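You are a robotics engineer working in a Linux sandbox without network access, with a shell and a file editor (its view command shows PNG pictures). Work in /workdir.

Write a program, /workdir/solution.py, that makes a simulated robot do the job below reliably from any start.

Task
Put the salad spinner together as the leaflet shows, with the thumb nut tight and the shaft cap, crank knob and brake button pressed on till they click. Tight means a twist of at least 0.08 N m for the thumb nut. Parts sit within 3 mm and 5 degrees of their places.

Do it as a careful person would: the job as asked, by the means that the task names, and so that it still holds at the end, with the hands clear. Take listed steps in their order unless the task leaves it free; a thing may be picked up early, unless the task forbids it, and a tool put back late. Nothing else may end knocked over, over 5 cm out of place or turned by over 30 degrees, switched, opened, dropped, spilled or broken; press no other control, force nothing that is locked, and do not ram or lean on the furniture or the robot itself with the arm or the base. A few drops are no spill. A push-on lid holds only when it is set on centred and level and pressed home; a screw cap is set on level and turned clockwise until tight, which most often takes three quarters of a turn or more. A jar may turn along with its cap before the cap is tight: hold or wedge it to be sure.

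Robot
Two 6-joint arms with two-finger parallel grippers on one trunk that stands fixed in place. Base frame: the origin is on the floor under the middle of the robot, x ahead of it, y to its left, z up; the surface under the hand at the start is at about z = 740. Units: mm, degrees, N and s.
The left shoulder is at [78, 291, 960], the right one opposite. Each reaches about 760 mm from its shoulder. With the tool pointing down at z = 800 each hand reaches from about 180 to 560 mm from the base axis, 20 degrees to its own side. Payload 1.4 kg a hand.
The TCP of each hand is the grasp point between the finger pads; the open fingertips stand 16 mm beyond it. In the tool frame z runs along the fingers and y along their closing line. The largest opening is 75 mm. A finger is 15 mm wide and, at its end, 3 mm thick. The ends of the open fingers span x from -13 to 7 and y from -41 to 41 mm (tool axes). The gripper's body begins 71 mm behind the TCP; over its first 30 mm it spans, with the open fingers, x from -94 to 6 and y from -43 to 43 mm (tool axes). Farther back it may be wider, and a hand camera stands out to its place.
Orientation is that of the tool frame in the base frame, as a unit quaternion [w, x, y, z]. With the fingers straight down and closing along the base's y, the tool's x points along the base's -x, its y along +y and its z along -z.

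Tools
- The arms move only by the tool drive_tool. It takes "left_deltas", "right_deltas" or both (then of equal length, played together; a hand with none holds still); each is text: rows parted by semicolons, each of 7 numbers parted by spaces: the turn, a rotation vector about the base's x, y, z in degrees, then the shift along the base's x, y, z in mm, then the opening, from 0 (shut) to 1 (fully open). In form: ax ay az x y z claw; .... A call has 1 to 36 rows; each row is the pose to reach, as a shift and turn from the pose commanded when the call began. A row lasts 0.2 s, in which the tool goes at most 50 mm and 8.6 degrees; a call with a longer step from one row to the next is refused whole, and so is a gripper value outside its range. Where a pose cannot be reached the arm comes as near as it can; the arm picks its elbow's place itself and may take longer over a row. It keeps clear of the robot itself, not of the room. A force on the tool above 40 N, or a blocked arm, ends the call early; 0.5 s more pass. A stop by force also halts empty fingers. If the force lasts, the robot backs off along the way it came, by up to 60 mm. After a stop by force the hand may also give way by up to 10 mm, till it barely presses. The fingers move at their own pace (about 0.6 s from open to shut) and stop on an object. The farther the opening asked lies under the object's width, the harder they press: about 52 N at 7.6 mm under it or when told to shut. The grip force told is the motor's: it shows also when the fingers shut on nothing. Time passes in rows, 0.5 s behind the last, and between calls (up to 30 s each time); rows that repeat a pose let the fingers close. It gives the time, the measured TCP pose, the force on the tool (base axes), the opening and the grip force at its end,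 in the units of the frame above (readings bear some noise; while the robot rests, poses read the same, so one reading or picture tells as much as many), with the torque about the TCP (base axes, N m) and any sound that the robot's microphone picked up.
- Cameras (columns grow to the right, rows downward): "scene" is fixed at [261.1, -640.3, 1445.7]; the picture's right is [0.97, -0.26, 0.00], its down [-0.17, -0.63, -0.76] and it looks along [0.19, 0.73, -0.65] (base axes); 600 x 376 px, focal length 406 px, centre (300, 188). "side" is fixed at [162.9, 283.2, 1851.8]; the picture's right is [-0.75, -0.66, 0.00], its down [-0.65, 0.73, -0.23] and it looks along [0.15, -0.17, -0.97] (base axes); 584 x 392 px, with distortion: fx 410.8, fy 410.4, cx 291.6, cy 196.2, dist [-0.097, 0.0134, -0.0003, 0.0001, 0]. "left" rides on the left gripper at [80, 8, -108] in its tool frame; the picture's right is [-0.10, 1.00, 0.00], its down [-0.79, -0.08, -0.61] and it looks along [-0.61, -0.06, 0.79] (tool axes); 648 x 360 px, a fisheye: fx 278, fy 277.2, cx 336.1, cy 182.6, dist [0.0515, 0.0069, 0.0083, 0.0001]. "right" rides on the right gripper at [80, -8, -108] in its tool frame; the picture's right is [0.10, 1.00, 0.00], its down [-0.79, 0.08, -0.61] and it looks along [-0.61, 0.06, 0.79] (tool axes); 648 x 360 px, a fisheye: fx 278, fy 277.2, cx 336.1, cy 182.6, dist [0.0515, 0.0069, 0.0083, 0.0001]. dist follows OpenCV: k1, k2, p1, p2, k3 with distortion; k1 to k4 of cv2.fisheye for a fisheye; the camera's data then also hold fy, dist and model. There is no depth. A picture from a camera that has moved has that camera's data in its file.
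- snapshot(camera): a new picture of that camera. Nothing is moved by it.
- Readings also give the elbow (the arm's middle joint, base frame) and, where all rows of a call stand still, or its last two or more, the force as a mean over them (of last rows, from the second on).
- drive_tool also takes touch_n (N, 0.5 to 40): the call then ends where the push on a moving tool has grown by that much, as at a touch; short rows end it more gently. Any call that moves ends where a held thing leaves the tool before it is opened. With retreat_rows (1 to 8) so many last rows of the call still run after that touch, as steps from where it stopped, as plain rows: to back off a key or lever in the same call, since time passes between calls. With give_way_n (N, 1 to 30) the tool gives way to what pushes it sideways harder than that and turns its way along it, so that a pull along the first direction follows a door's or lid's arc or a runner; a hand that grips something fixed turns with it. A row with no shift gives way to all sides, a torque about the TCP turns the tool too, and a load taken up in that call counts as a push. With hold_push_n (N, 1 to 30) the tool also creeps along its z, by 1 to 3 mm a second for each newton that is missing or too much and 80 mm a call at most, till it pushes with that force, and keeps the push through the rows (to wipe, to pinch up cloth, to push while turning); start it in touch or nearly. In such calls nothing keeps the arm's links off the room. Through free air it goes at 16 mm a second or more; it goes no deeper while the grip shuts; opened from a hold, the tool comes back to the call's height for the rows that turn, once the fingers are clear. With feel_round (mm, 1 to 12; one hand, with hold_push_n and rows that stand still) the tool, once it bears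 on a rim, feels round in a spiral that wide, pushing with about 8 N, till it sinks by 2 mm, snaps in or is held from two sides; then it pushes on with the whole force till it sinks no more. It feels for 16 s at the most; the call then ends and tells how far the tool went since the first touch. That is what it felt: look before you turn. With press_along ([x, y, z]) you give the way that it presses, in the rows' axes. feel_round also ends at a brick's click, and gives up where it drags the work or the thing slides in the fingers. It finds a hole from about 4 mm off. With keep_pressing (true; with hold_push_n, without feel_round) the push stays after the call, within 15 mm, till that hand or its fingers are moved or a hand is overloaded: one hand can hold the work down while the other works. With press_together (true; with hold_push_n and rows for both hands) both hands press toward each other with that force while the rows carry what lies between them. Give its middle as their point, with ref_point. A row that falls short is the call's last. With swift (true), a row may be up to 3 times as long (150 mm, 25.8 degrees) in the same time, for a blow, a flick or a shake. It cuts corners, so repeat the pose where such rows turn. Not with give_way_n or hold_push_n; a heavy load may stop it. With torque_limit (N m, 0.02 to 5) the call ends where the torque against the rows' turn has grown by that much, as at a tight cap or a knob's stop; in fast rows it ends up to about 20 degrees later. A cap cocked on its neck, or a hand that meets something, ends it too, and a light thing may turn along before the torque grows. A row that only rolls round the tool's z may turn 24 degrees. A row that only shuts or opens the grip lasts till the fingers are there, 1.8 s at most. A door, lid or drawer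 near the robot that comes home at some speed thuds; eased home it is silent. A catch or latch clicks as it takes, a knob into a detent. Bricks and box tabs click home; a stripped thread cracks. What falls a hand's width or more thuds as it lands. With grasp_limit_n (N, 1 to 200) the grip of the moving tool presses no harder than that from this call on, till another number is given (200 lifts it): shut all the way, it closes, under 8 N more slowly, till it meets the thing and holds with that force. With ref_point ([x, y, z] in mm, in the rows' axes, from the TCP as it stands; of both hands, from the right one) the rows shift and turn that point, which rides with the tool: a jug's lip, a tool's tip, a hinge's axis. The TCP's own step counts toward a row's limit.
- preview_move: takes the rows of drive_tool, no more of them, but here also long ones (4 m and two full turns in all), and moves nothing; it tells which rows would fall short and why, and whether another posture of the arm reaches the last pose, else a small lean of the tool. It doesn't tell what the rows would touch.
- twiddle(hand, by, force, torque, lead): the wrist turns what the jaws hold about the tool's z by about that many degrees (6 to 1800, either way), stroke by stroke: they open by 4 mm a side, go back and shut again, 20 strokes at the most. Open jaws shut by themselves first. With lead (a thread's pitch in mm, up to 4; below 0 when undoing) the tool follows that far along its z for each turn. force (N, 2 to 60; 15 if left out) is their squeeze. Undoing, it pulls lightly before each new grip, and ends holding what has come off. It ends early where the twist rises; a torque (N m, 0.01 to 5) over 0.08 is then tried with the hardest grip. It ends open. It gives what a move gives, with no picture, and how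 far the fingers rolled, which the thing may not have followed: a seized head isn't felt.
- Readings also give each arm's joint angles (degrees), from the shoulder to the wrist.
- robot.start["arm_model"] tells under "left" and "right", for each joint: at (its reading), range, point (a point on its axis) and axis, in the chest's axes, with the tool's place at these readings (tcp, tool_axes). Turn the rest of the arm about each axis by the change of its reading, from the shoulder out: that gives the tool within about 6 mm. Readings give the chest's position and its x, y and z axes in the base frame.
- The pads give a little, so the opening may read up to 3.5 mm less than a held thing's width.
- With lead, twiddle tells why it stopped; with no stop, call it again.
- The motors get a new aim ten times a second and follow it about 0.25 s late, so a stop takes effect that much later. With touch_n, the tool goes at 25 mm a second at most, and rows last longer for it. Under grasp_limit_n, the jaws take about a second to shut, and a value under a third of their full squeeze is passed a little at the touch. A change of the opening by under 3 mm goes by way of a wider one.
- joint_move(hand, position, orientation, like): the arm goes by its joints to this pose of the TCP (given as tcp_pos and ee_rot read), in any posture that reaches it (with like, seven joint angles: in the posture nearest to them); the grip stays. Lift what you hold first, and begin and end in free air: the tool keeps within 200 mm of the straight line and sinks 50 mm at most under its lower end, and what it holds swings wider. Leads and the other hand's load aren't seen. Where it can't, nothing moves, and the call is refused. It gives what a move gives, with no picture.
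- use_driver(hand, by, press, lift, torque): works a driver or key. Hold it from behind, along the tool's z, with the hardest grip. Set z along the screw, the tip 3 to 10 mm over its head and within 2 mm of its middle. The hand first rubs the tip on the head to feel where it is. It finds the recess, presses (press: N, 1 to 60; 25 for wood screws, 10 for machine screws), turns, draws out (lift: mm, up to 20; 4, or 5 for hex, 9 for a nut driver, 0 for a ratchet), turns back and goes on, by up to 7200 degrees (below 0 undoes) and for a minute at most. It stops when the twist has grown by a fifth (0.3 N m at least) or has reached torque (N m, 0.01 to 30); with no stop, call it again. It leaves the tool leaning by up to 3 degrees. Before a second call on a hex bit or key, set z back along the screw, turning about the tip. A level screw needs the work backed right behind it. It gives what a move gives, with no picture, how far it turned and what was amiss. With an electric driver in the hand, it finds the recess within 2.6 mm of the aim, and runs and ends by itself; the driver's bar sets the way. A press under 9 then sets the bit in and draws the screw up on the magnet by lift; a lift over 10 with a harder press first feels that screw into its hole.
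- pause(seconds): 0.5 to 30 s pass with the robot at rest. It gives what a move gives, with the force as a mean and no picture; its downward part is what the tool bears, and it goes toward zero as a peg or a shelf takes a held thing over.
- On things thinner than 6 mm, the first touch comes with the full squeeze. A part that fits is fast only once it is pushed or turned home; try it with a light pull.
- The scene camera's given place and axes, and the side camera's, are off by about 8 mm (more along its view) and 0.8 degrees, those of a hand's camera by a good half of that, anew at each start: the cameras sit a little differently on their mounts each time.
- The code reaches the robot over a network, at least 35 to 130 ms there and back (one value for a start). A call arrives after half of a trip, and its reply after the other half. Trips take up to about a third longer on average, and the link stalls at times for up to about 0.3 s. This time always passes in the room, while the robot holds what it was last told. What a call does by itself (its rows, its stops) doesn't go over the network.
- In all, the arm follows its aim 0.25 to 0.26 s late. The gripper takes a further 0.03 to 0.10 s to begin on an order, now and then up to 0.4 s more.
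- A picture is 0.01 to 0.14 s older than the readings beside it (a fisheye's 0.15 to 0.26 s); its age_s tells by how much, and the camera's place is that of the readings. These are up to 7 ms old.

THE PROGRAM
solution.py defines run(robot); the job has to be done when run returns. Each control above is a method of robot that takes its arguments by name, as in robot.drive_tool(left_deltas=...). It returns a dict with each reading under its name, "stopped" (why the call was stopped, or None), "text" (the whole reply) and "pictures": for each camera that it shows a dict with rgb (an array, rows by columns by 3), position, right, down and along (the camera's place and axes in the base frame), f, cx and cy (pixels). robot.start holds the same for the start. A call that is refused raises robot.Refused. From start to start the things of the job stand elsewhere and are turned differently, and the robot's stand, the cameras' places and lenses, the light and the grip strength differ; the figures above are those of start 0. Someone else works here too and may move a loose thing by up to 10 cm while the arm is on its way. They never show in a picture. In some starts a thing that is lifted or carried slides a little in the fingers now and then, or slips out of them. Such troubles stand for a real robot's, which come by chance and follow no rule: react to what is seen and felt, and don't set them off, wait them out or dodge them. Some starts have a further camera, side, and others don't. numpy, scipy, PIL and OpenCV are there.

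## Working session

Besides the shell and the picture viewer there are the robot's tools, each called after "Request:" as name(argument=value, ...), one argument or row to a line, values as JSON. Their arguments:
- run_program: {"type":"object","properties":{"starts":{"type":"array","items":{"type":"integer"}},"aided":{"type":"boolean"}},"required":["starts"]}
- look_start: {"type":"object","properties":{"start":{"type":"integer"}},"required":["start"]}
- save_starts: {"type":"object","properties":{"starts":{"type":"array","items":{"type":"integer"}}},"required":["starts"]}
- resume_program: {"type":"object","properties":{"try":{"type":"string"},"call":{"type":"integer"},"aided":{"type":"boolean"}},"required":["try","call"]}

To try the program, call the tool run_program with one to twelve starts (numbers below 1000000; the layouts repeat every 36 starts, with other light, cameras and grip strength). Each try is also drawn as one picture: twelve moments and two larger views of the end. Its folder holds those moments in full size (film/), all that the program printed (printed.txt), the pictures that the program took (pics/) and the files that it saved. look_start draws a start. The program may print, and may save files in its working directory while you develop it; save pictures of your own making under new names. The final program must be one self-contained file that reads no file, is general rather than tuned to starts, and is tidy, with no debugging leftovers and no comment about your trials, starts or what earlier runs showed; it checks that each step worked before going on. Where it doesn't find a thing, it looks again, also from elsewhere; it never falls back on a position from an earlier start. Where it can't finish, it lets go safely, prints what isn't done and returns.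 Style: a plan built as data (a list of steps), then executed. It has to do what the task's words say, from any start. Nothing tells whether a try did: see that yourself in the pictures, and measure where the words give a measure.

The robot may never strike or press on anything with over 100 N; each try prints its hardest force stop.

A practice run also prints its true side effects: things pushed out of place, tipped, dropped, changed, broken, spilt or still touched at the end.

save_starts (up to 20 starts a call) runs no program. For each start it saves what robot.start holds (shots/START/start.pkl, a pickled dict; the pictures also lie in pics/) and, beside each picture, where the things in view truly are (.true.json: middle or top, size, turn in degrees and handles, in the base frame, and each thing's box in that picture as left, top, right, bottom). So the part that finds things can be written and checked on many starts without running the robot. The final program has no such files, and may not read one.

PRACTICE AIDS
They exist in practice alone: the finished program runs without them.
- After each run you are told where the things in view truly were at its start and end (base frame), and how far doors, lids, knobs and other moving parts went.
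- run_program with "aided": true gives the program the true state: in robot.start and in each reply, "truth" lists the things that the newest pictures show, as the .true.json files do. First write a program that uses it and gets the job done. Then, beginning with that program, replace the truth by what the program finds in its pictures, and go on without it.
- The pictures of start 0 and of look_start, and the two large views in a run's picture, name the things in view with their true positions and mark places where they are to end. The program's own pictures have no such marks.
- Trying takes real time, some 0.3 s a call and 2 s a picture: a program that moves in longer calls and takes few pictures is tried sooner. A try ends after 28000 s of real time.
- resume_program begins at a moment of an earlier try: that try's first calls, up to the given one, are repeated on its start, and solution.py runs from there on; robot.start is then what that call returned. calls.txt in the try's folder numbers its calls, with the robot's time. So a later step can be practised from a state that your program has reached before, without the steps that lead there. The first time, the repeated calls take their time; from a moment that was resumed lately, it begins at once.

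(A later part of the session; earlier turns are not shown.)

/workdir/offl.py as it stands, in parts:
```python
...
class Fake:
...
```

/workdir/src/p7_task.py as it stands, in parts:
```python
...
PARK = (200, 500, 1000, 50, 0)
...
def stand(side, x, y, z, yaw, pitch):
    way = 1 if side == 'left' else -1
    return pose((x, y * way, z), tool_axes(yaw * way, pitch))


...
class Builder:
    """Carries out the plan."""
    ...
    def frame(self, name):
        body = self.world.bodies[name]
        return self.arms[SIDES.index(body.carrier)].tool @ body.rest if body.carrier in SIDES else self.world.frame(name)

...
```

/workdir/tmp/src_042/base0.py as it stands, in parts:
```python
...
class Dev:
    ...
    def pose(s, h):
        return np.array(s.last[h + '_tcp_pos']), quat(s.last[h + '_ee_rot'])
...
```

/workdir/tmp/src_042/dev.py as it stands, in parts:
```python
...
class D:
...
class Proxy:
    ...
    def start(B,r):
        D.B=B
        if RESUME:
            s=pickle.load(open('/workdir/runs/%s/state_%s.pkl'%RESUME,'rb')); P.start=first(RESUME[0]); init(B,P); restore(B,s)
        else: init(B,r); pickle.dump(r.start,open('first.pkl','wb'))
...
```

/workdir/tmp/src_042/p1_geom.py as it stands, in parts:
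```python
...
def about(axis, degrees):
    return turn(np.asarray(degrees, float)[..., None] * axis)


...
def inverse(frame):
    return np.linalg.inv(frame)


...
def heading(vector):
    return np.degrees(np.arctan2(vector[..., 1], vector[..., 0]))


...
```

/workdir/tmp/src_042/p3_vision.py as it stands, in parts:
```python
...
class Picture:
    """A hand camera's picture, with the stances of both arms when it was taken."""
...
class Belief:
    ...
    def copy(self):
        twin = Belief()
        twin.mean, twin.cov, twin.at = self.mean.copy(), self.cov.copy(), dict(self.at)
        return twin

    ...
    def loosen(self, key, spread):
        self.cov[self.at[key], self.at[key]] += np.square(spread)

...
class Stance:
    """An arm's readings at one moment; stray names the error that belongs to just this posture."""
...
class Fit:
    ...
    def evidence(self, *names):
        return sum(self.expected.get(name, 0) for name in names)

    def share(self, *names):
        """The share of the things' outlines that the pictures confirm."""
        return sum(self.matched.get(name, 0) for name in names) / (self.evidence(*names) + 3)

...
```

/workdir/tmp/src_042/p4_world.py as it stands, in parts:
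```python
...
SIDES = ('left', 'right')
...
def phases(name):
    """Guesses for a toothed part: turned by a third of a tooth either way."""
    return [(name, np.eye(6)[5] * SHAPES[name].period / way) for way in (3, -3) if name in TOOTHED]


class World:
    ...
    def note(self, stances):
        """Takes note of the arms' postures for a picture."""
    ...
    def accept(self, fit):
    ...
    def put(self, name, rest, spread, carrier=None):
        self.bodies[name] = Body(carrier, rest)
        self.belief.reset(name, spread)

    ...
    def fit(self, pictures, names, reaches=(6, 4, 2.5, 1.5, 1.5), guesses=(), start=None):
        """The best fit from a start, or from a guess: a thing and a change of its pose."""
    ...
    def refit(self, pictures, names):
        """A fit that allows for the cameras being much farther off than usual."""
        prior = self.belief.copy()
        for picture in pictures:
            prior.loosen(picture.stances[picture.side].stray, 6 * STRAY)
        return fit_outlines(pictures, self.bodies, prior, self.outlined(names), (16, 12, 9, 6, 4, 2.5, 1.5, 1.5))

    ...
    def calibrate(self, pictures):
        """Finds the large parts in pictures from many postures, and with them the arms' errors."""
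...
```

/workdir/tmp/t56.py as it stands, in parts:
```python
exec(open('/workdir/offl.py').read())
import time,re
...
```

```bash
cd /workdir; ls runs/043_start187 runs/043_start187/pics | head -40; ls runs/043_start187/pics | wc -l; cat runs/043_start187/printed.txt; sed -n '/^SHAPES/,/^}/p' src/p2*.py | head -60
```

```text
runs/043_start187:
calls.txt
film
film.png
pics
printed.txt
solution.py

runs/043_start187/pics:
000_left.json
000_left.png
000_right.json
000_right.png
000_scene.json
000_scene.png
000_side.json
000_side.png
003_left.json
003_left.png
006_left.json
006_left.png
008_left.json
008_left.png
011_left.json
011_left.png
013_left.json
013_left.png
019_right.json
019_right.png
021_right.json
021_right.png
024_right.json
024_right.png
026_right.json
026_right.png
029_right.json
029_right.png
036_left.json
036_left.png
047_left.json
228
The salad spinner is put together.
SHAPES = {
    'board': Shape(
        [block('', (BOARD_FRONT, 165), (-BOARD_SIDE, BOARD_SIDE), (-12, 0), 500.),
         block('', (BOARD_BACK, 165), (-BOARD_SIDE, BOARD_SIDE), (0, 26), 500.)],
        [straight_mark('light', (BOARD_FRONT, BOARD_SIDE, 0), (BOARD_FRONT, -BOARD_SIDE, 0), 70),
         straight_mark('any', (TABLE_FRONT, BOARD_SIDE, -12), (TABLE_FRONT, -BOARD_SIDE, -12), 50),
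         straight_mark('light', (BOARD_FRONT, -BOARD_SIDE, 0), (BOARD_BACK, -BOARD_SIDE, 0), 20),
         straight_mark('light', (BOARD_BACK, BOARD_SIDE, 0), (BOARD_FRONT, BOARD_SIDE, 0), 20)]),
    'bowl': Shape(
        [drum('', 76, 0, 95, top=89, opaque=False), drum('white', 15.8, 7.2, 8.4)],
        [round_mark('tinted', 60.3, .6, 60, inside=-1), round_mark('any', 88.7, 95.4, 72)]),
    'basket': Shape([drum('tinted', 63.6, 0, 70, top=77.2), drum('tinted', 78.2, 70, 75.6, top=79.4)]),
    'disc': Shape([drum('yellow', 78.9, 7, 9.8), drum('', 70, 0, 7), drum('yellow', 6, 10, 21.5),
                   drum('metal', 4.3, 21.5, 32), drum('metal', 3, 32, 42)]),
    'lid': Shape(
        [drum('plain', 93.5, 3, 11.1), handle(), drum('metal', 4, 11.2, 32, at=STUD),
         drum('metal', 2.6, 32, 42.5, at=STUD), drum('metal', 6, 11.2, 18.5, at=PEG)],
        [round_mark('white', 93.5, 11.1, 96), round_mark('any', 6.6, 11.2, 12)], period=360),
    'gear': Shape([drum('red', 9.6, 0, 12)] + teeth(10, 9.6, 14.6, 2.1, 0, 12),
                  [round_mark('crease', radius, height, int(2 * radius), facing=facing)
                   for radius in (4.4, 9.6) for height, facing in ((0, -Z), (12, Z))], period=36),
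    'wheel': Shape([drum('red', 29.6, 0, 11), drum('red', 9, 11, 21), drum('metal', 3, 11, 24, at=CRANK_PIN)]
                   + teeth(26, 29.6, 34.5, 2.1, .5, 10.5),
                   [round_mark('crease', radius, height, int(8 + radius))
                    for radius, height in ((29.7, 11), (8.4, 21), (4.2, 21))], period=360 / 26),
    'cap': Shape([drum('green', 9.75, .3, 16)], creased=True),
    'nut': Shape([drum('black', 11.75, 0, 16)], creased=True),
    'knob': Shape([drum('pale', 8.9, .4, 30), drum('pale', 8.9, 30, 32, top=7.8)], [round_mark('crease', 7.8, 32, 20)]),
    'button': Shape([drum('orange', 12.75, 0, 12.1), drum('orange', 12.75, 12.1, 14, top=5)], creased=True),
}
```

View /workdir/runs/043_start187/film.png

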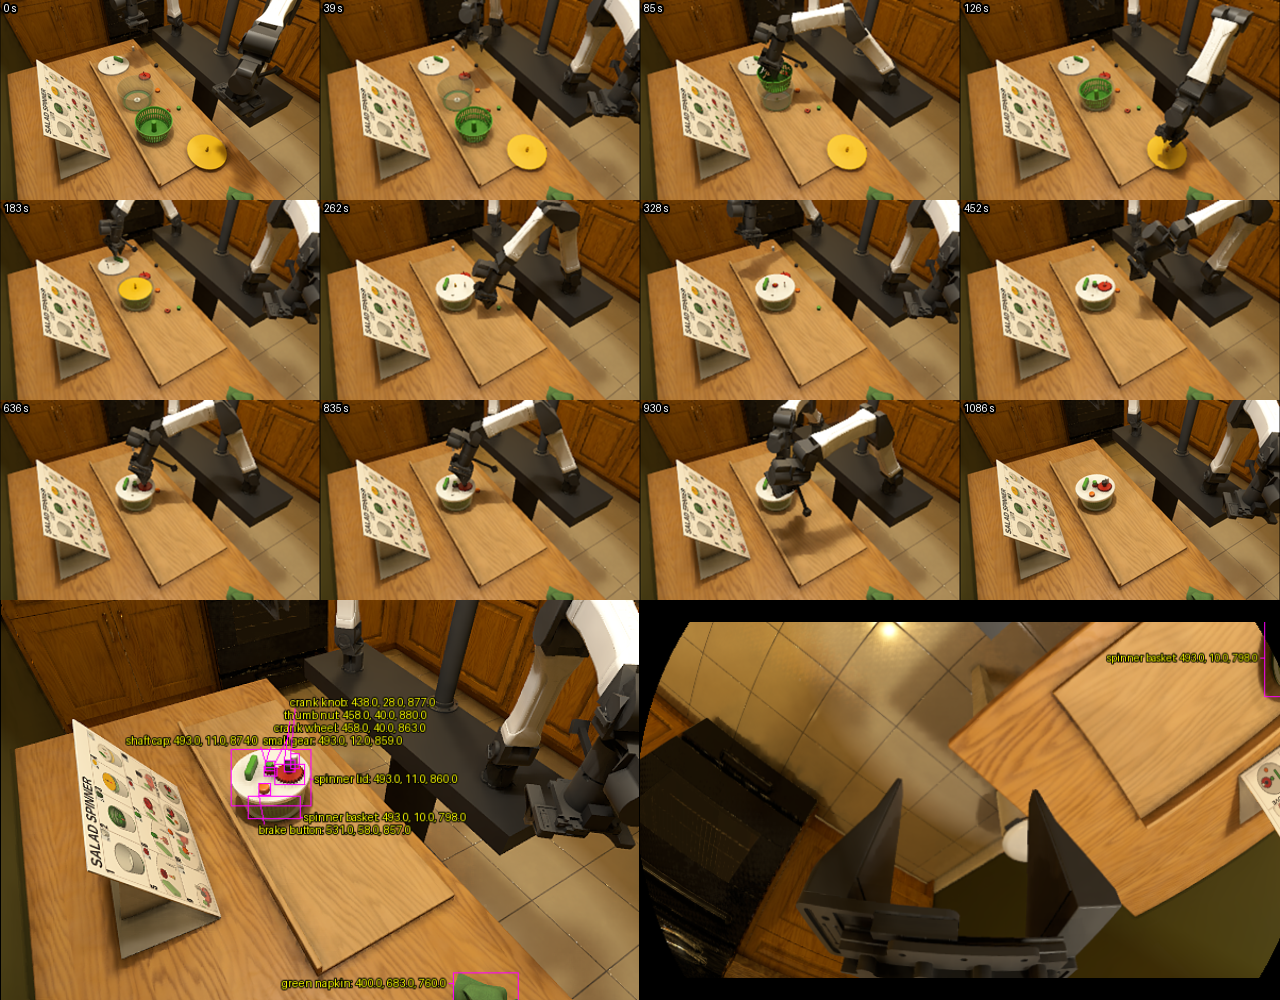

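```bash
cd /workdir; sed -n 50,215p runs/043_start187/calls.txt | cut -c1-150 | awk 'NR%1==0' | head -170; ls runs/043_start187/pics/*.png | sed 's/.*\///' | tr '\n' ' '
```

```text
50 113.0 s drive_tool
51 116.2 s drive_tool
52 119.7 s drive_tool
53 123.0 s drive_tool
54 123.1 s snapshot
55 126.1 s drive_tool
56 128.6 s drive_tool
57 130.2 s drive_tool
58 132.3 s drive_tool
59 134.3 s drive_tool
60 137.7 s drive_tool
61 140.9 s drive_tool
62 144.4 s drive_tool
63 147.7 s drive_tool
64 147.8 s snapshot
65 148.0 s snapshot
66 150.7 s drive_tool
67 153.2 s drive_tool
68 155.6 s drive_tool
69 155.7 s snapshot
70 155.9 s snapshot
71 157.4 s drive_tool
72 160.0 s drive_tool
73 160.9 s joint_move
74 161.9 s drive_tool
75 163.5 s drive_tool
76 163.6 s snapshot
77 163.8 s snapshot
78 167.8 s drive_tool
79 170.8 s drive_tool
80 173.6 s drive_tool
81 176.5 s drive_tool
82 179.3 s drive_tool
83 179.4 s snapshot
84 182.7 s drive_tool
85 184.1 s drive_tool
86 185.1 s drive_tool
87 186.8 s drive_tool
88 190.6 s drive_tool
89 194.0 s drive_tool
90 197.4 s drive_tool
91 200.5 s drive_tool
92 200.6 s snapshot
93 200.7 s snapshot
94 203.5 s drive_tool
95 205.9 s drive_tool
96 206.0 s snapshot
97 206.1 s snapshot
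98 209.1 s drive_tool
99 211.6 s drive_tool
100 211.7 s snapshot
101 211.8 s snapshot
102 213.6 s drive_tool
103 216.4 s drive_tool
104 217.2 s joint_move
105 218.3 s drive_tool
106 219.9 s drive_tool
107 220.0 s snapshot
108 220.2 s snapshot
109 223.8 s drive_tool
110 226.9 s drive_tool
111 229.9 s drive_tool
112 232.6 s drive_tool
113 232.7 s snapshot
114 237.8 s drive_tool
115 241.4 s drive_tool
116 241.6 s snapshot
117 247.7 s drive_tool
118 251.0 s drive_tool
119 251.1 s snapshot
120 254.2 s drive_tool
121 256.6 s drive_tool
122 257.9 s drive_tool
123 260.2 s drive_tool
124 261.6 s drive_tool
125 265.6 s drive_tool
126 269.3 s drive_tool
127 273.0 s drive_tool
128 273.1 s snapshot
129 273.2 s snapshot
130 276.6 s drive_tool
131 279.0 s drive_tool
132 281.4 s drive_tool
133 283.9 s drive_tool
134 284.0 s snapshot
135 284.1 s snapshot
136 285.5 s drive_tool
137 289.1 s drive_tool
138 290.8 s drive_tool
139 291.6 s joint_move
140 292.6 s drive_tool
141 294.3 s drive_tool
142 294.4 s snapshot
143 294.6 s snapshot
144 300.1 s drive_tool
145 303.8 s drive_tool
146 306.4 s drive_tool
147 308.8 s drive_tool
148 308.9 s snapshot
149 312.1 s drive_tool
150 314.7 s drive_tool
151 314.8 s snapshot
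152 318.9 s drive_tool
153 321.6 s drive_tool
154 324.9 s drive_tool
155 328.2 s drive_tool
156 331.4 s drive_tool
157 334.6 s drive_tool
158 334.7 s snapshot
159 338.2 s drive_tool
160 339.4 s drive_tool
161 341.3 s drive_tool
162 342.8 s drive_tool
163 345.5 s drive_tool
164 348.2 s drive_tool
165 351.7 s drive_tool
166 354.9 s drive_tool
167 355.1 s snapshot
168 355.2 s snapshot
169 358.2 s drive_tool
170 360.7 s drive_tool
171 360.8 s snapshot
172 360.9 s snapshot
173 363.7 s drive_tool
174 366.2 s drive_tool
175 367.2 s drive_tool
176 370.0 s drive_tool
177 370.9 s joint_move
178 374.1 s drive_tool
179 375.2 s drive_tool
180 376.8 s drive_tool
181 376.9 s snapshot
182 377.0 s snapshot
183 382.9 s drive_tool
184 386.1 s drive_tool
185 389.4 s drive_tool
186 389.5 s snapshot
187 393.2 s drive_tool
188 396.2 s drive_tool
189 396.3 s snapshot
190 401.2 s drive_tool
191 404.6 s drive_tool
192 404.7 s snapshot
193 408.1 s drive_tool
194 410.5 s drive_tool
195 411.8 s drive_tool
196 413.4 s drive_tool
197 414.8 s drive_tool
198 418.8 s drive_tool
199 421.7 s drive_tool
200 424.6 s drive_tool
201 424.7 s snapshot
202 424.8 s snapshot
203 427.6 s drive_tool
204 430.1 s drive_tool
205 430.2 s snapshot
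206 430.3 s snapshot
207 431.7 s drive_tool
208 436.0 s drive_tool
209 436.8 s joint_move
210 437.8 s drive_tool
211 439.4 s drive_tool
212 439.6 s snapshot
213 439.7 s snapshot
214 445.7 s drive_tool
215 448.9 s drive_tool
000_left.png 000_right.png 000_scene.png 000_side.png 003_left.png 006_left.png 008_left.png 011_left.png 013_left.png 019_right.png 021_right.png 024_right.png 026_right.png 029_right.png 036_left.png 047_left.png 048_right.png 053_left.png 054_right.png 061_left.png 062_right.png 069_left.png 082_left.png 083_right.png 088_left.png 089_right.png 096_left.png 097_right.png 104_right.png 115_right.png 116_left.png 120_right.png 121_left.png 124_right.png 125_left.png 132_right.png 133_left.png 139_left.png 142_left.png 146_left.png 156_left.png 157_right.png 163_left.png 164_right.png 172_left.png 173_right.png 179_left.png 182_left.png 190_right.png 200_right.png 201_left.png 204_right.png 205_left.png 215_right.png 216_left.png 221_right.png 224_right.png 228_right.png 237_right.png 238_left.png 242_right.png 243_left.png 249_right.png 250_left.png 257_left.png 264_right.png 272_left.png 284_left.png 286_left.png 288_left.png 298_left.png 299_right.png 302_left.png 303_right.png 310_left.png 311_right.png 316_left.png 325_left.png 334_left.png 342_left.png 351_left.png 359_left.png 368_left.png 376_left.png 385_left.png 393_left.png 402_left.png 410_left.png 419_left.png 427_left.png 435_left.png 444_left.png 451_left.png 455_left.png 459_right.png 462_right.png 465_right.png 476_right.png 477_left.png 484_right.png 485_left.png 494_right.png 495_left.png 501_left.png 509_right.png 516_left.png 525_left.png 526_right.png 531_left.png 532_right.png 540_left.png 541_right.png 545_right.png 550_left.png 
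```

```bash
cd /workdir; python3 - <<'EOF'
import cv2,numpy as np
d='runs/043_start187/pics/'
def g(n,k=1): 
    im=cv2.imread(d+n+'.png'); im=(255*(im/255.)**.8).astype(np.uint8); cv2.putText(im,n,(5,20),0,.6,(255,255,255),2); return im
names=['088_left','089_right','096_left','097_right','132_right','133_left','172_left','173_right']
ims=[g(n) for n in names]
cv2.imwrite('tmp/v.png',np.vstack([np.hstack(ims[i:i+2]) for i in range(0,8,2)]))
EOF
echo ok
```

```text
ok
```

View /workdir/tmp/v.png

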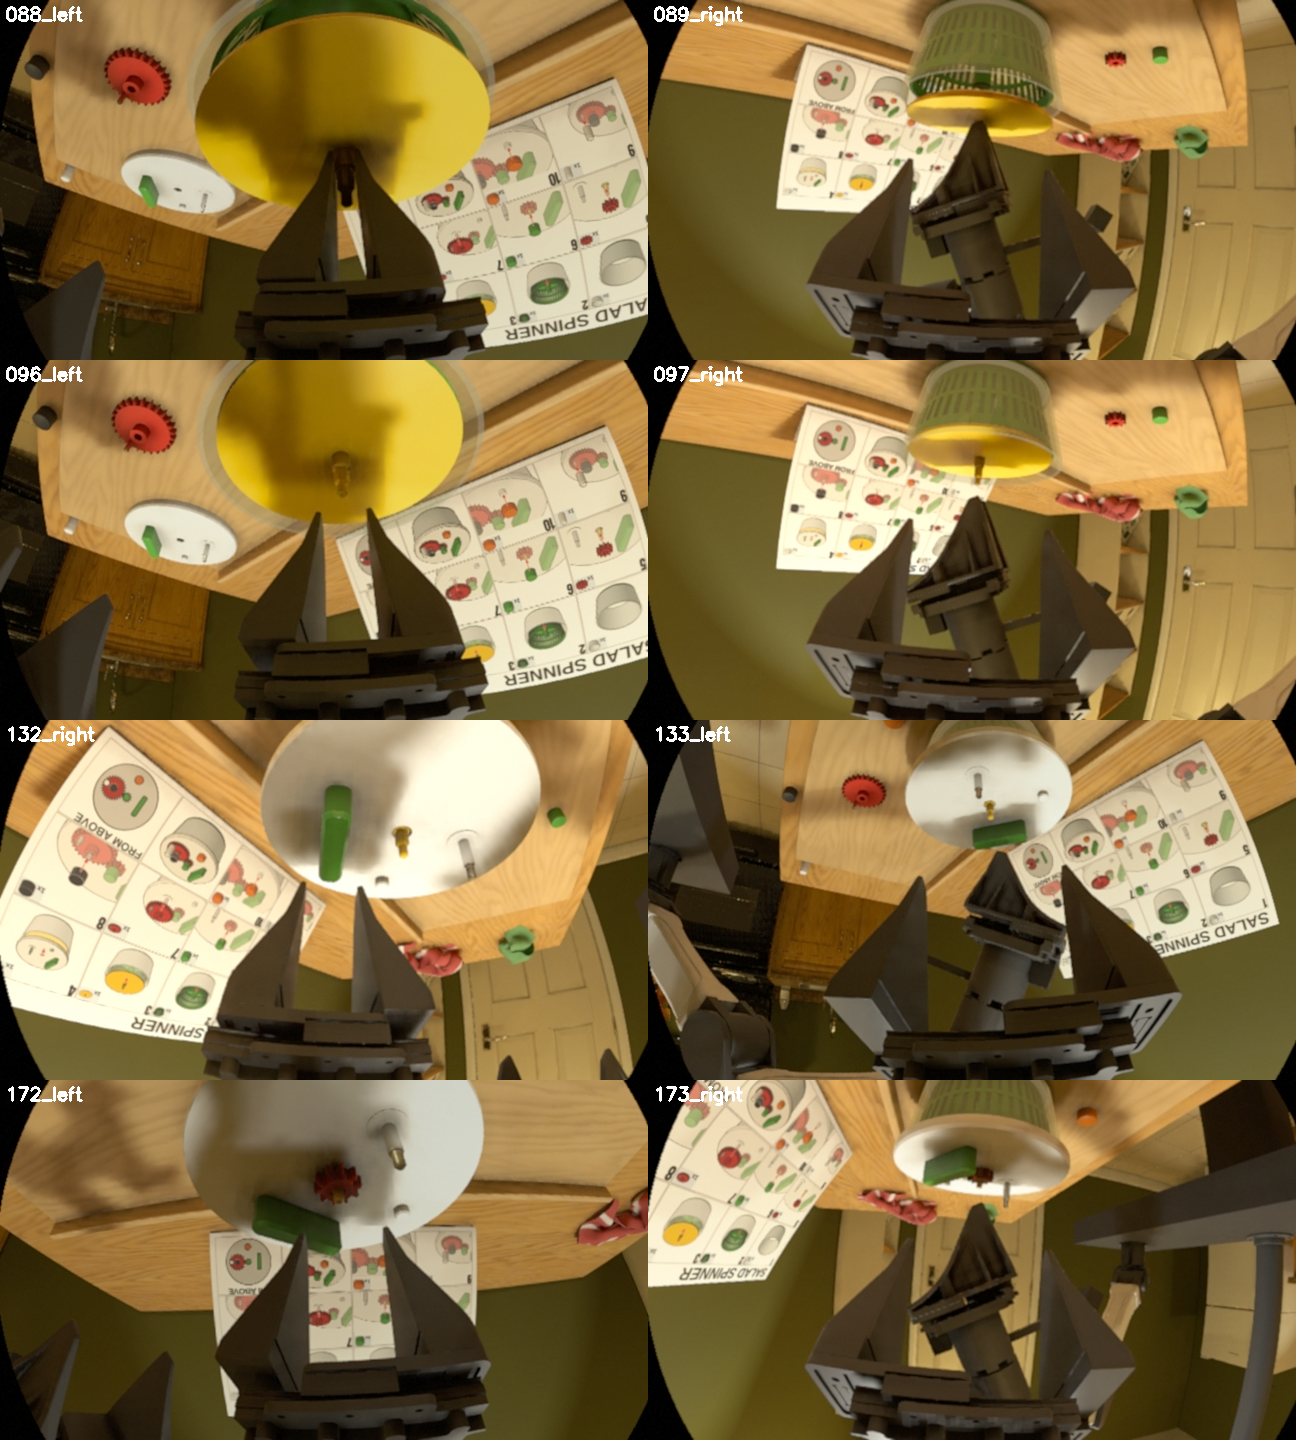

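Request:
save_starts(
  starts=[187],
)

```text
shots/187: start.pkl, pics/000_scene.true.json, pics/000_right.true.json, pics/000_left.true.json, pics/000_side.true.json
```

```bash
cd /workdir; cat runs/043_start187/pics/215_right.json; sed -n '/^class Picture/,/def edges/p' src/p3*.py | head -50; sed -n '/def refit/,/def find_handle/p' src/p4*.py | head -130
```

```text
{"position": [401.0, -70.8, 985.9], "right": [-0.7366, 0.676, -0.0195], "down": [0.2054, 0.2511, 0.9459], "along": [0.6444, 0.6928, -0.3239], "f": 278.0, "cx": 336.1, "cy": 182.6, "fy": 277.2, "dist": [0.0515, 0.0069, 0.0083, 0.0001], "model": "fisheye", "age_s": 0.166}class Picture:
    """A hand camera's picture, with the stances of both arms when it was taken."""

    def __init__(self, data, side, stances, mount, gains):
        self.side, self.stances, self.mount = side, stances, mount
        self.rgb = cv2.GaussianBlur((data['rgb'] * gains).astype(np.float32), (0, 0), .6)
        self.focal, self.centre = np.array([data['f'], data['fy']]), np.array([data['cx'], data['cy']])
        self.angles = np.linspace(0, 1.7, 1000)
        self.radii = self.angles * np.polyval(np.r_[data['dist'][::-1], 1], self.angles ** 2)

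    def project(self, points):
        off_axis = norm(points[..., :2]) + 1e-9
        radius = np.interp(np.arctan2(off_axis, points[..., 2]), self.angles, self.radii)
        return points[..., :2] * (radius / off_axis)[..., None] * self.focal + self.centre

    def rays(self, spots):
        flat = (spots - self.centre) / self.focal
        angle = np.interp(norm(flat), self.radii, self.angles)[..., None]
        return np.concatenate([unit(flat) * np.sin(angle), np.cos(angle)], -1)

    def contains(self, spots):
        size = np.array(self.rgb.shape[1::-1])
        return ((spots > 3) & (spots < size - 4)).all(-1) & (norm(spots - self.centre) < 1.17 * self.focal[0])

    def edges(self, spots, normals, colours, reach, shaded=False):
    def refit(self, pictures, names):
        """A fit that allows for the cameras being much farther off than usual."""
        prior = self.belief.copy()
        for picture in pictures:
            prior.loosen(picture.stances[picture.side].stray, 6 * STRAY)
        return fit_outlines(pictures, self.bodies, prior, self.outlined(names), (16, 12, 9, 6, 4, 2.5, 1.5, 1.5))

    def overhead(self, pictures, colours, xs, ys, heights, but):
        """For each picture, maps of a level surface.

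        They show the colours, what is in view, how sharp that is, and the x at which each line of sight meets the table.
        """
        cells = grid(xs, ys)
        points = np.c_[cells, heights(cells)]
        for picture in pictures:
            sight = self.sight(picture)
            coarse = grid(range(0, picture.rgb.shape[0], 4), range(0, picture.rgb.shape[1], 4))[:, ::-1]
            depths = sight.cast(coarse, but)[0].reshape(-(-picture.rgb.shape[0] // 4), -1)
            depths = cv2.erode(np.minimum(depths, 5e3).astype(np.float32), np.ones((3, 3)))
            spots, rays = sight.project(points), points - sight.eye
            seen = picture.contains(spots) & (pixels(depths, spots / 4) > norm(rays) - 3)
            sharpness = np.clip(-unit(rays)[:, 2] * (400 / norm(rays)) ** 2, 0, 2)
            behind = sight.eye[0] + rays[:, 0] * (sight.eye[2] - TABLE_TOP) / np.maximum(-rays[:, 2], 1)
            like = pixels(np.max([likeness(colour, picture.rgb) for colour in colours], 0).astype(np.float32), spots)
            yield [a.reshape(len(xs), -1).astype(np.float32) for a in (like, seen, sharpness, behind)]

    def ground(self, places, part=None):
        """The height of the board or the table at these places, or of what is built where a small part may lie."""
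        if 'board' not in self.bodies:
            return np.full(places.shape[:-1], BOARD_TOP)
        x, y = np.moveaxis(places[..., :2] - self.bodies['board'].rest[:2, 3], -1, 0)
        heights = np.where((x > BOARD_FRONT) & (abs(y) < BOARD_SIDE), BOARD_TOP, TABLE_TOP)
        for plate in ('lid', 'wheel') if part in SMALL else ():
            if COLOUR[plate] != COLOUR[part] and plate in self.group('bowl'):
                top = carry(self.frame(plate), 11 * Z)
                heights = np.where(norm(places[..., :2] - top[:2]) < SHAPES[plate].radius - 3, top[2], heights)
        return heights

    def search(self, name, pictures, around=None, within=150.):
        """The likeliest places of a part as (score, foot), best first."""
        lift, colours, but, leaflet = PATTERN[name][0], [COLOUR[name]], [name, 'board'], np.inf
        low, high = np.array([150., -640]), np.array([780., 680])
        if 'board' in self.bodies:
            board = self.bodies['board'].rest[:2, 3]
            low, high = board + [TABLE_FRONT - 5, -600], board + [LEAFLET_FRONT - SHAPES[name].radius * (name in LARGE), 600]
        if name in LARGE and name in self.group('bowl'):
            lift += self.frame(name)[2, 3] - BOARD_TOP
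            but += self.group('bowl')
            colours += ['red'] * ('gear' in but)
            low[1], high[1] = low[1] + 250, high[1] - 250
            leaflet = self.frame('board')[0, 3] + LEAFLET_FRONT if name == 'lid' else np.inf
        if around is not None:
            low, high = np.maximum(low, around[:2] - within), np.minimum(high, around[:2] + within)
        border = PATTERN[name][1][-1][1]
        xs, ys = (np.arange(a - border, b + border, CELL) for a, b in zip(low, high))
        total, weights = 0, .3
        maps = self.overhead(pictures, colours, xs, ys, lambda cells: self.ground(cells, name) + lift, but)
        for like, seen, sharpness, behind in maps:
            score, covered = 0, 1
            for inner, outer, weight in PATTERN[name][1]:
                counts = seen if weight > 0 else seen * (behind < leaflet)
                area = cv2.filter2D(counts, -1, window(inner, outer))
                score = score + weight * cv2.filter2D(like * counts, -1, window(inner, outer)) / np.maximum(area, .02)
                covered = covered * ramp(area, *((.3, .9) if weight > 0 else (0, .3)))
            total, weights = total + score * covered * sharpness, weights + covered * sharpness
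        score, cells = (total / weights).ravel(), grid(xs, ys)
        score[((cells < low) | (cells > high)).any(1)] = 0
        found = []
        for _ in range(5):
            best = cells[score.argmax()]
            found.append((score.max(), np.r_[best, self.ground(best, name)]))
            score[norm(cells - best) < border] = 0
        return found

    def amount(self, pictures, colour, points, but, belief=None):
        """The mean likeness at points (any shape, the last but one axis is averaged) where they are in view."""
        total, count = 0, 1e-6
        for picture in pictures:
            sight = self.sight(picture, belief)
            flat = points.reshape(-1, 3)
            spots = sight.project(flat)
            seen = picture.contains(spots) & (sight.cast(spots, but)[0] > norm(flat - sight.eye) - 3)
            like = likeness(colour, pixels(picture.rgb, spots))
            total = total + (like * seen).reshape(points.shape[:-1]).sum(-1)
            count = count + seen.reshape(points.shape[:-1]).sum(-1)
        return total / count

    def find_handle(self, pictures, frame):
```

```bash
cd /workdir; cat > tmp/t57.py <<'EOF'
exec(open('/workdir/offl.py').read())
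import json,os
d='runs/043_start187/pics/'
r=Fake(); r.start=pickle.load(open('shots/187/start.pkl','rb')); B=Builder(r); W=B.world; D.B=B
park={a.side:stand(a.side,*PARK) for a in B.arms}
def load(n):
    f=glob.glob(d+'%03d_[lr]*.png'%n)[0]; side=f.split('_')[-1][:-4]; j=json.load(open(f[:-3]+'json')); j['rgb']=cv2.imread(f)[...,::-1]
    arm=B.arms[SIDES.index(side)]
    ax=Rotation.from_matrix(np.array([j['right'],j['down'],j['along']]).T).as_matrix()
    read=pose(j['position'],ax)@inverse(arm.mount)
    st=W.note({a.side:Stance(a.side,a.chain,read if a is arm else park[a.side],75) for a in B.arms})
    p=Picture(j,side,st,arm.mount,W.gains[side]); p.n=n; return p
P=[load(n) for n in (3,6,8,11,13,19,21,24,26,29)]
W.calibrate(P)
for n in ('basket','disc','lid'): del W.bodies[n]
b=W.frame('bowl'); print(b[:3,3])
W.put('basket',pose((0,0,8.4)),[.5,.5,.1,.1,.1,0],'bowl')
W.put('lid',pose((0,0,87),about(Z,141-heading(b[:3,0]))),[.5,.5,.1,.1,.1,8],'bowl')
base=W.belief.copy(); out=[]
for ns in ((172,),(173,),(179,),(182,),(200,),(201,),(204,),(205,),(215,),(216,),(237,),(238,),(242,),(243,),(249,),(250,),(257,),(264,),(298,),(299,),(310,),(311,),(316,),(325,),(376,),(444,),(451,),(455,),(459,),(476,),(477,),(494,),(495,),(525,),(526,),(540,),(541,),(545,),(550,)):
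    n=ns[0]; p=load(n)
    for x in ('gear','cap','wheel'): W.bodies.pop(x,None)
    W.belief.loosen('lid',[.2,.2,0,0,0,3]); W.belief.loosen('bowl',[1,1,0,0,0,0])
    f=max((W.fit([p],['lid','basket','board']),W.refit([p],['lid','basket','board'])),key=lambda f:f.share('lid'))
    if f.evidence('lid')<80 or f.share('lid')<.35: print(n,'-',f.evidence('lid'),f.share('lid')); continue
    W.accept(f); name='cap' if n>=215 else 'gear'; res=[]
    for z in (0,1.5,3):
        W.put(name,pose((0,0,(24 if name=='cap' else 11.5)+z)),[.3,.3,2,.3,.3,20*(name=='gear')],'lid')
        f=W.fit([p],[name],reaches=(2.5,1.5,1.5),guesses=phases(name)); res.append((round(f.share(name),2),round(z+f.belief[name][2],1)))
    print(n,p.side,name,'lid %.2f'%W.fit([p],['lid']).share('lid'),[(float(a),float(b)) for a,b in res],flush=True)
EOF
timeout 280 python3 tmp/t57.py
```

```text
[492.5   9.9 752.3]
172 left gear lid 0.72 [(0.57, 0.2), (0.57, 0.3), (0.32, 3.0)]
173 right gear lid 0.71 [(0.46, -0.8), (0.47, -0.7), (0.2, 3.8)]
179 - 0 0.0
182 - 39.0 0.6302989870716776
200 right gear lid 0.71 [(0.61, 0.2), (0.62, 0.5), (0.39, 1.2)]
201 left gear lid 0.84 [(0.6, -0.2), (0.61, -0.1), (0.33, 2.6)]
204 right gear lid 0.71 [(0.66, -0.2), (0.61, 0.1), (0.3, 3.6)]
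205 left gear lid 0.78 [(0.64, -0.2), (0.63, -0.1), (0.33, 2.3)]
215 right cap lid 0.72 [(0.71, -1.0), (0.66, -0.9), (0.26, 3.4)]
216 left cap lid 0.83 [(0.75, -0.4), (0.72, -0.3), (0.3, 4.2)]
237 right cap lid 0.58 [(0.21, 0.6), (0.23, 1.7), (0.18, 2.2)]
238 left cap lid 0.51 [(0.61, -0.1), (0.54, 0.0), (0.47, 0.4)]
242 right cap lid 0.65 [(0.26, -0.7), (0.18, 0.7), (0.16, 4.4)]
243 left cap lid 0.49 [(0.3, -1.8), (0.1, 1.2), (0.32, 4.5)]
249 right cap lid 0.77 [(0.7, -0.4), (0.66, -0.4), (0.27, 3.5)]
250 left cap lid 0.72 [(0.6, -0.3), (0.57, -0.2), (0.22, 2.8)]
257 - 0 0.0
264 - 0 0.0
298 left cap lid 0.62 [(0.18, -0.3), (0.16, -0.1), (0.22, 2.5)]
299 right cap lid 0.71 [(0.71, -1.5), (0.32, 2.9), (0.36, 3.7)]
310 left cap lid 0.64 [(0.44, 1.0), (0.46, 1.6), (0.49, 1.7)]
311 right cap lid 0.73 [(0.72, -1.3), (0.31, -0.1), (0.32, 3.5)]
316 left cap lid 0.58 [(0.32, -0.7), (0.26, 1.5), (0.26, 1.3)]
325 left cap lid 0.58 [(0.62, -0.4), (0.53, -0.2), (0.31, 2.8)]
376 left cap lid 0.69 [(0.75, -0.7), (0.67, -0.5), (0.43, 2.5)]
444 left cap lid 0.61 [(0.34, -0.7), (0.19, 0.9), (0.12, 2.6)]
451 left cap lid 0.75 [(0.64, 1.8), (0.65, 1.9), (0.65, 1.9)]
455 left cap lid 0.79 [(0.56, 2.1), (0.54, 2.2), (0.52, 2.3)]
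459 - 0 0.0
476 right cap lid 0.62 [(0.66, 2.9), (0.7, 3.1), (0.68, 3.1)]
477 left cap lid 0.72 [(0.71, 2.4), (0.71, 2.4), (0.68, 2.4)]
494 right cap lid 0.65 [(0.61, 2.9), (0.66, 3.0), (0.66, 3.0)]
495 left cap lid 0.70 [(0.57, 1.9), (0.59, 2.6), (0.59, 2.6)]
525 left cap lid 0.71 [(0.29, -0.5), (0.48, 3.5), (0.57, 3.9)]
526 right cap lid 0.61 [(0.78, 1.4), (0.77, 1.4), (0.78, 1.4)]
540 left cap lid 0.69 [(0.29, -0.2), (0.57, 3.4), (0.54, 3.4)]
541 right cap lid 0.62 [(0.8, 1.3), (0.76, 1.3), (0.76, 1.3)]
545 right cap lid 0.67 [(0.79, 1.8), (0.8, 1.9), (0.79, 1.9)]
550 left cap lid 0.77 [(0.79, 2.6), (0.79, 2.6), (0.79, 2.6)]
```

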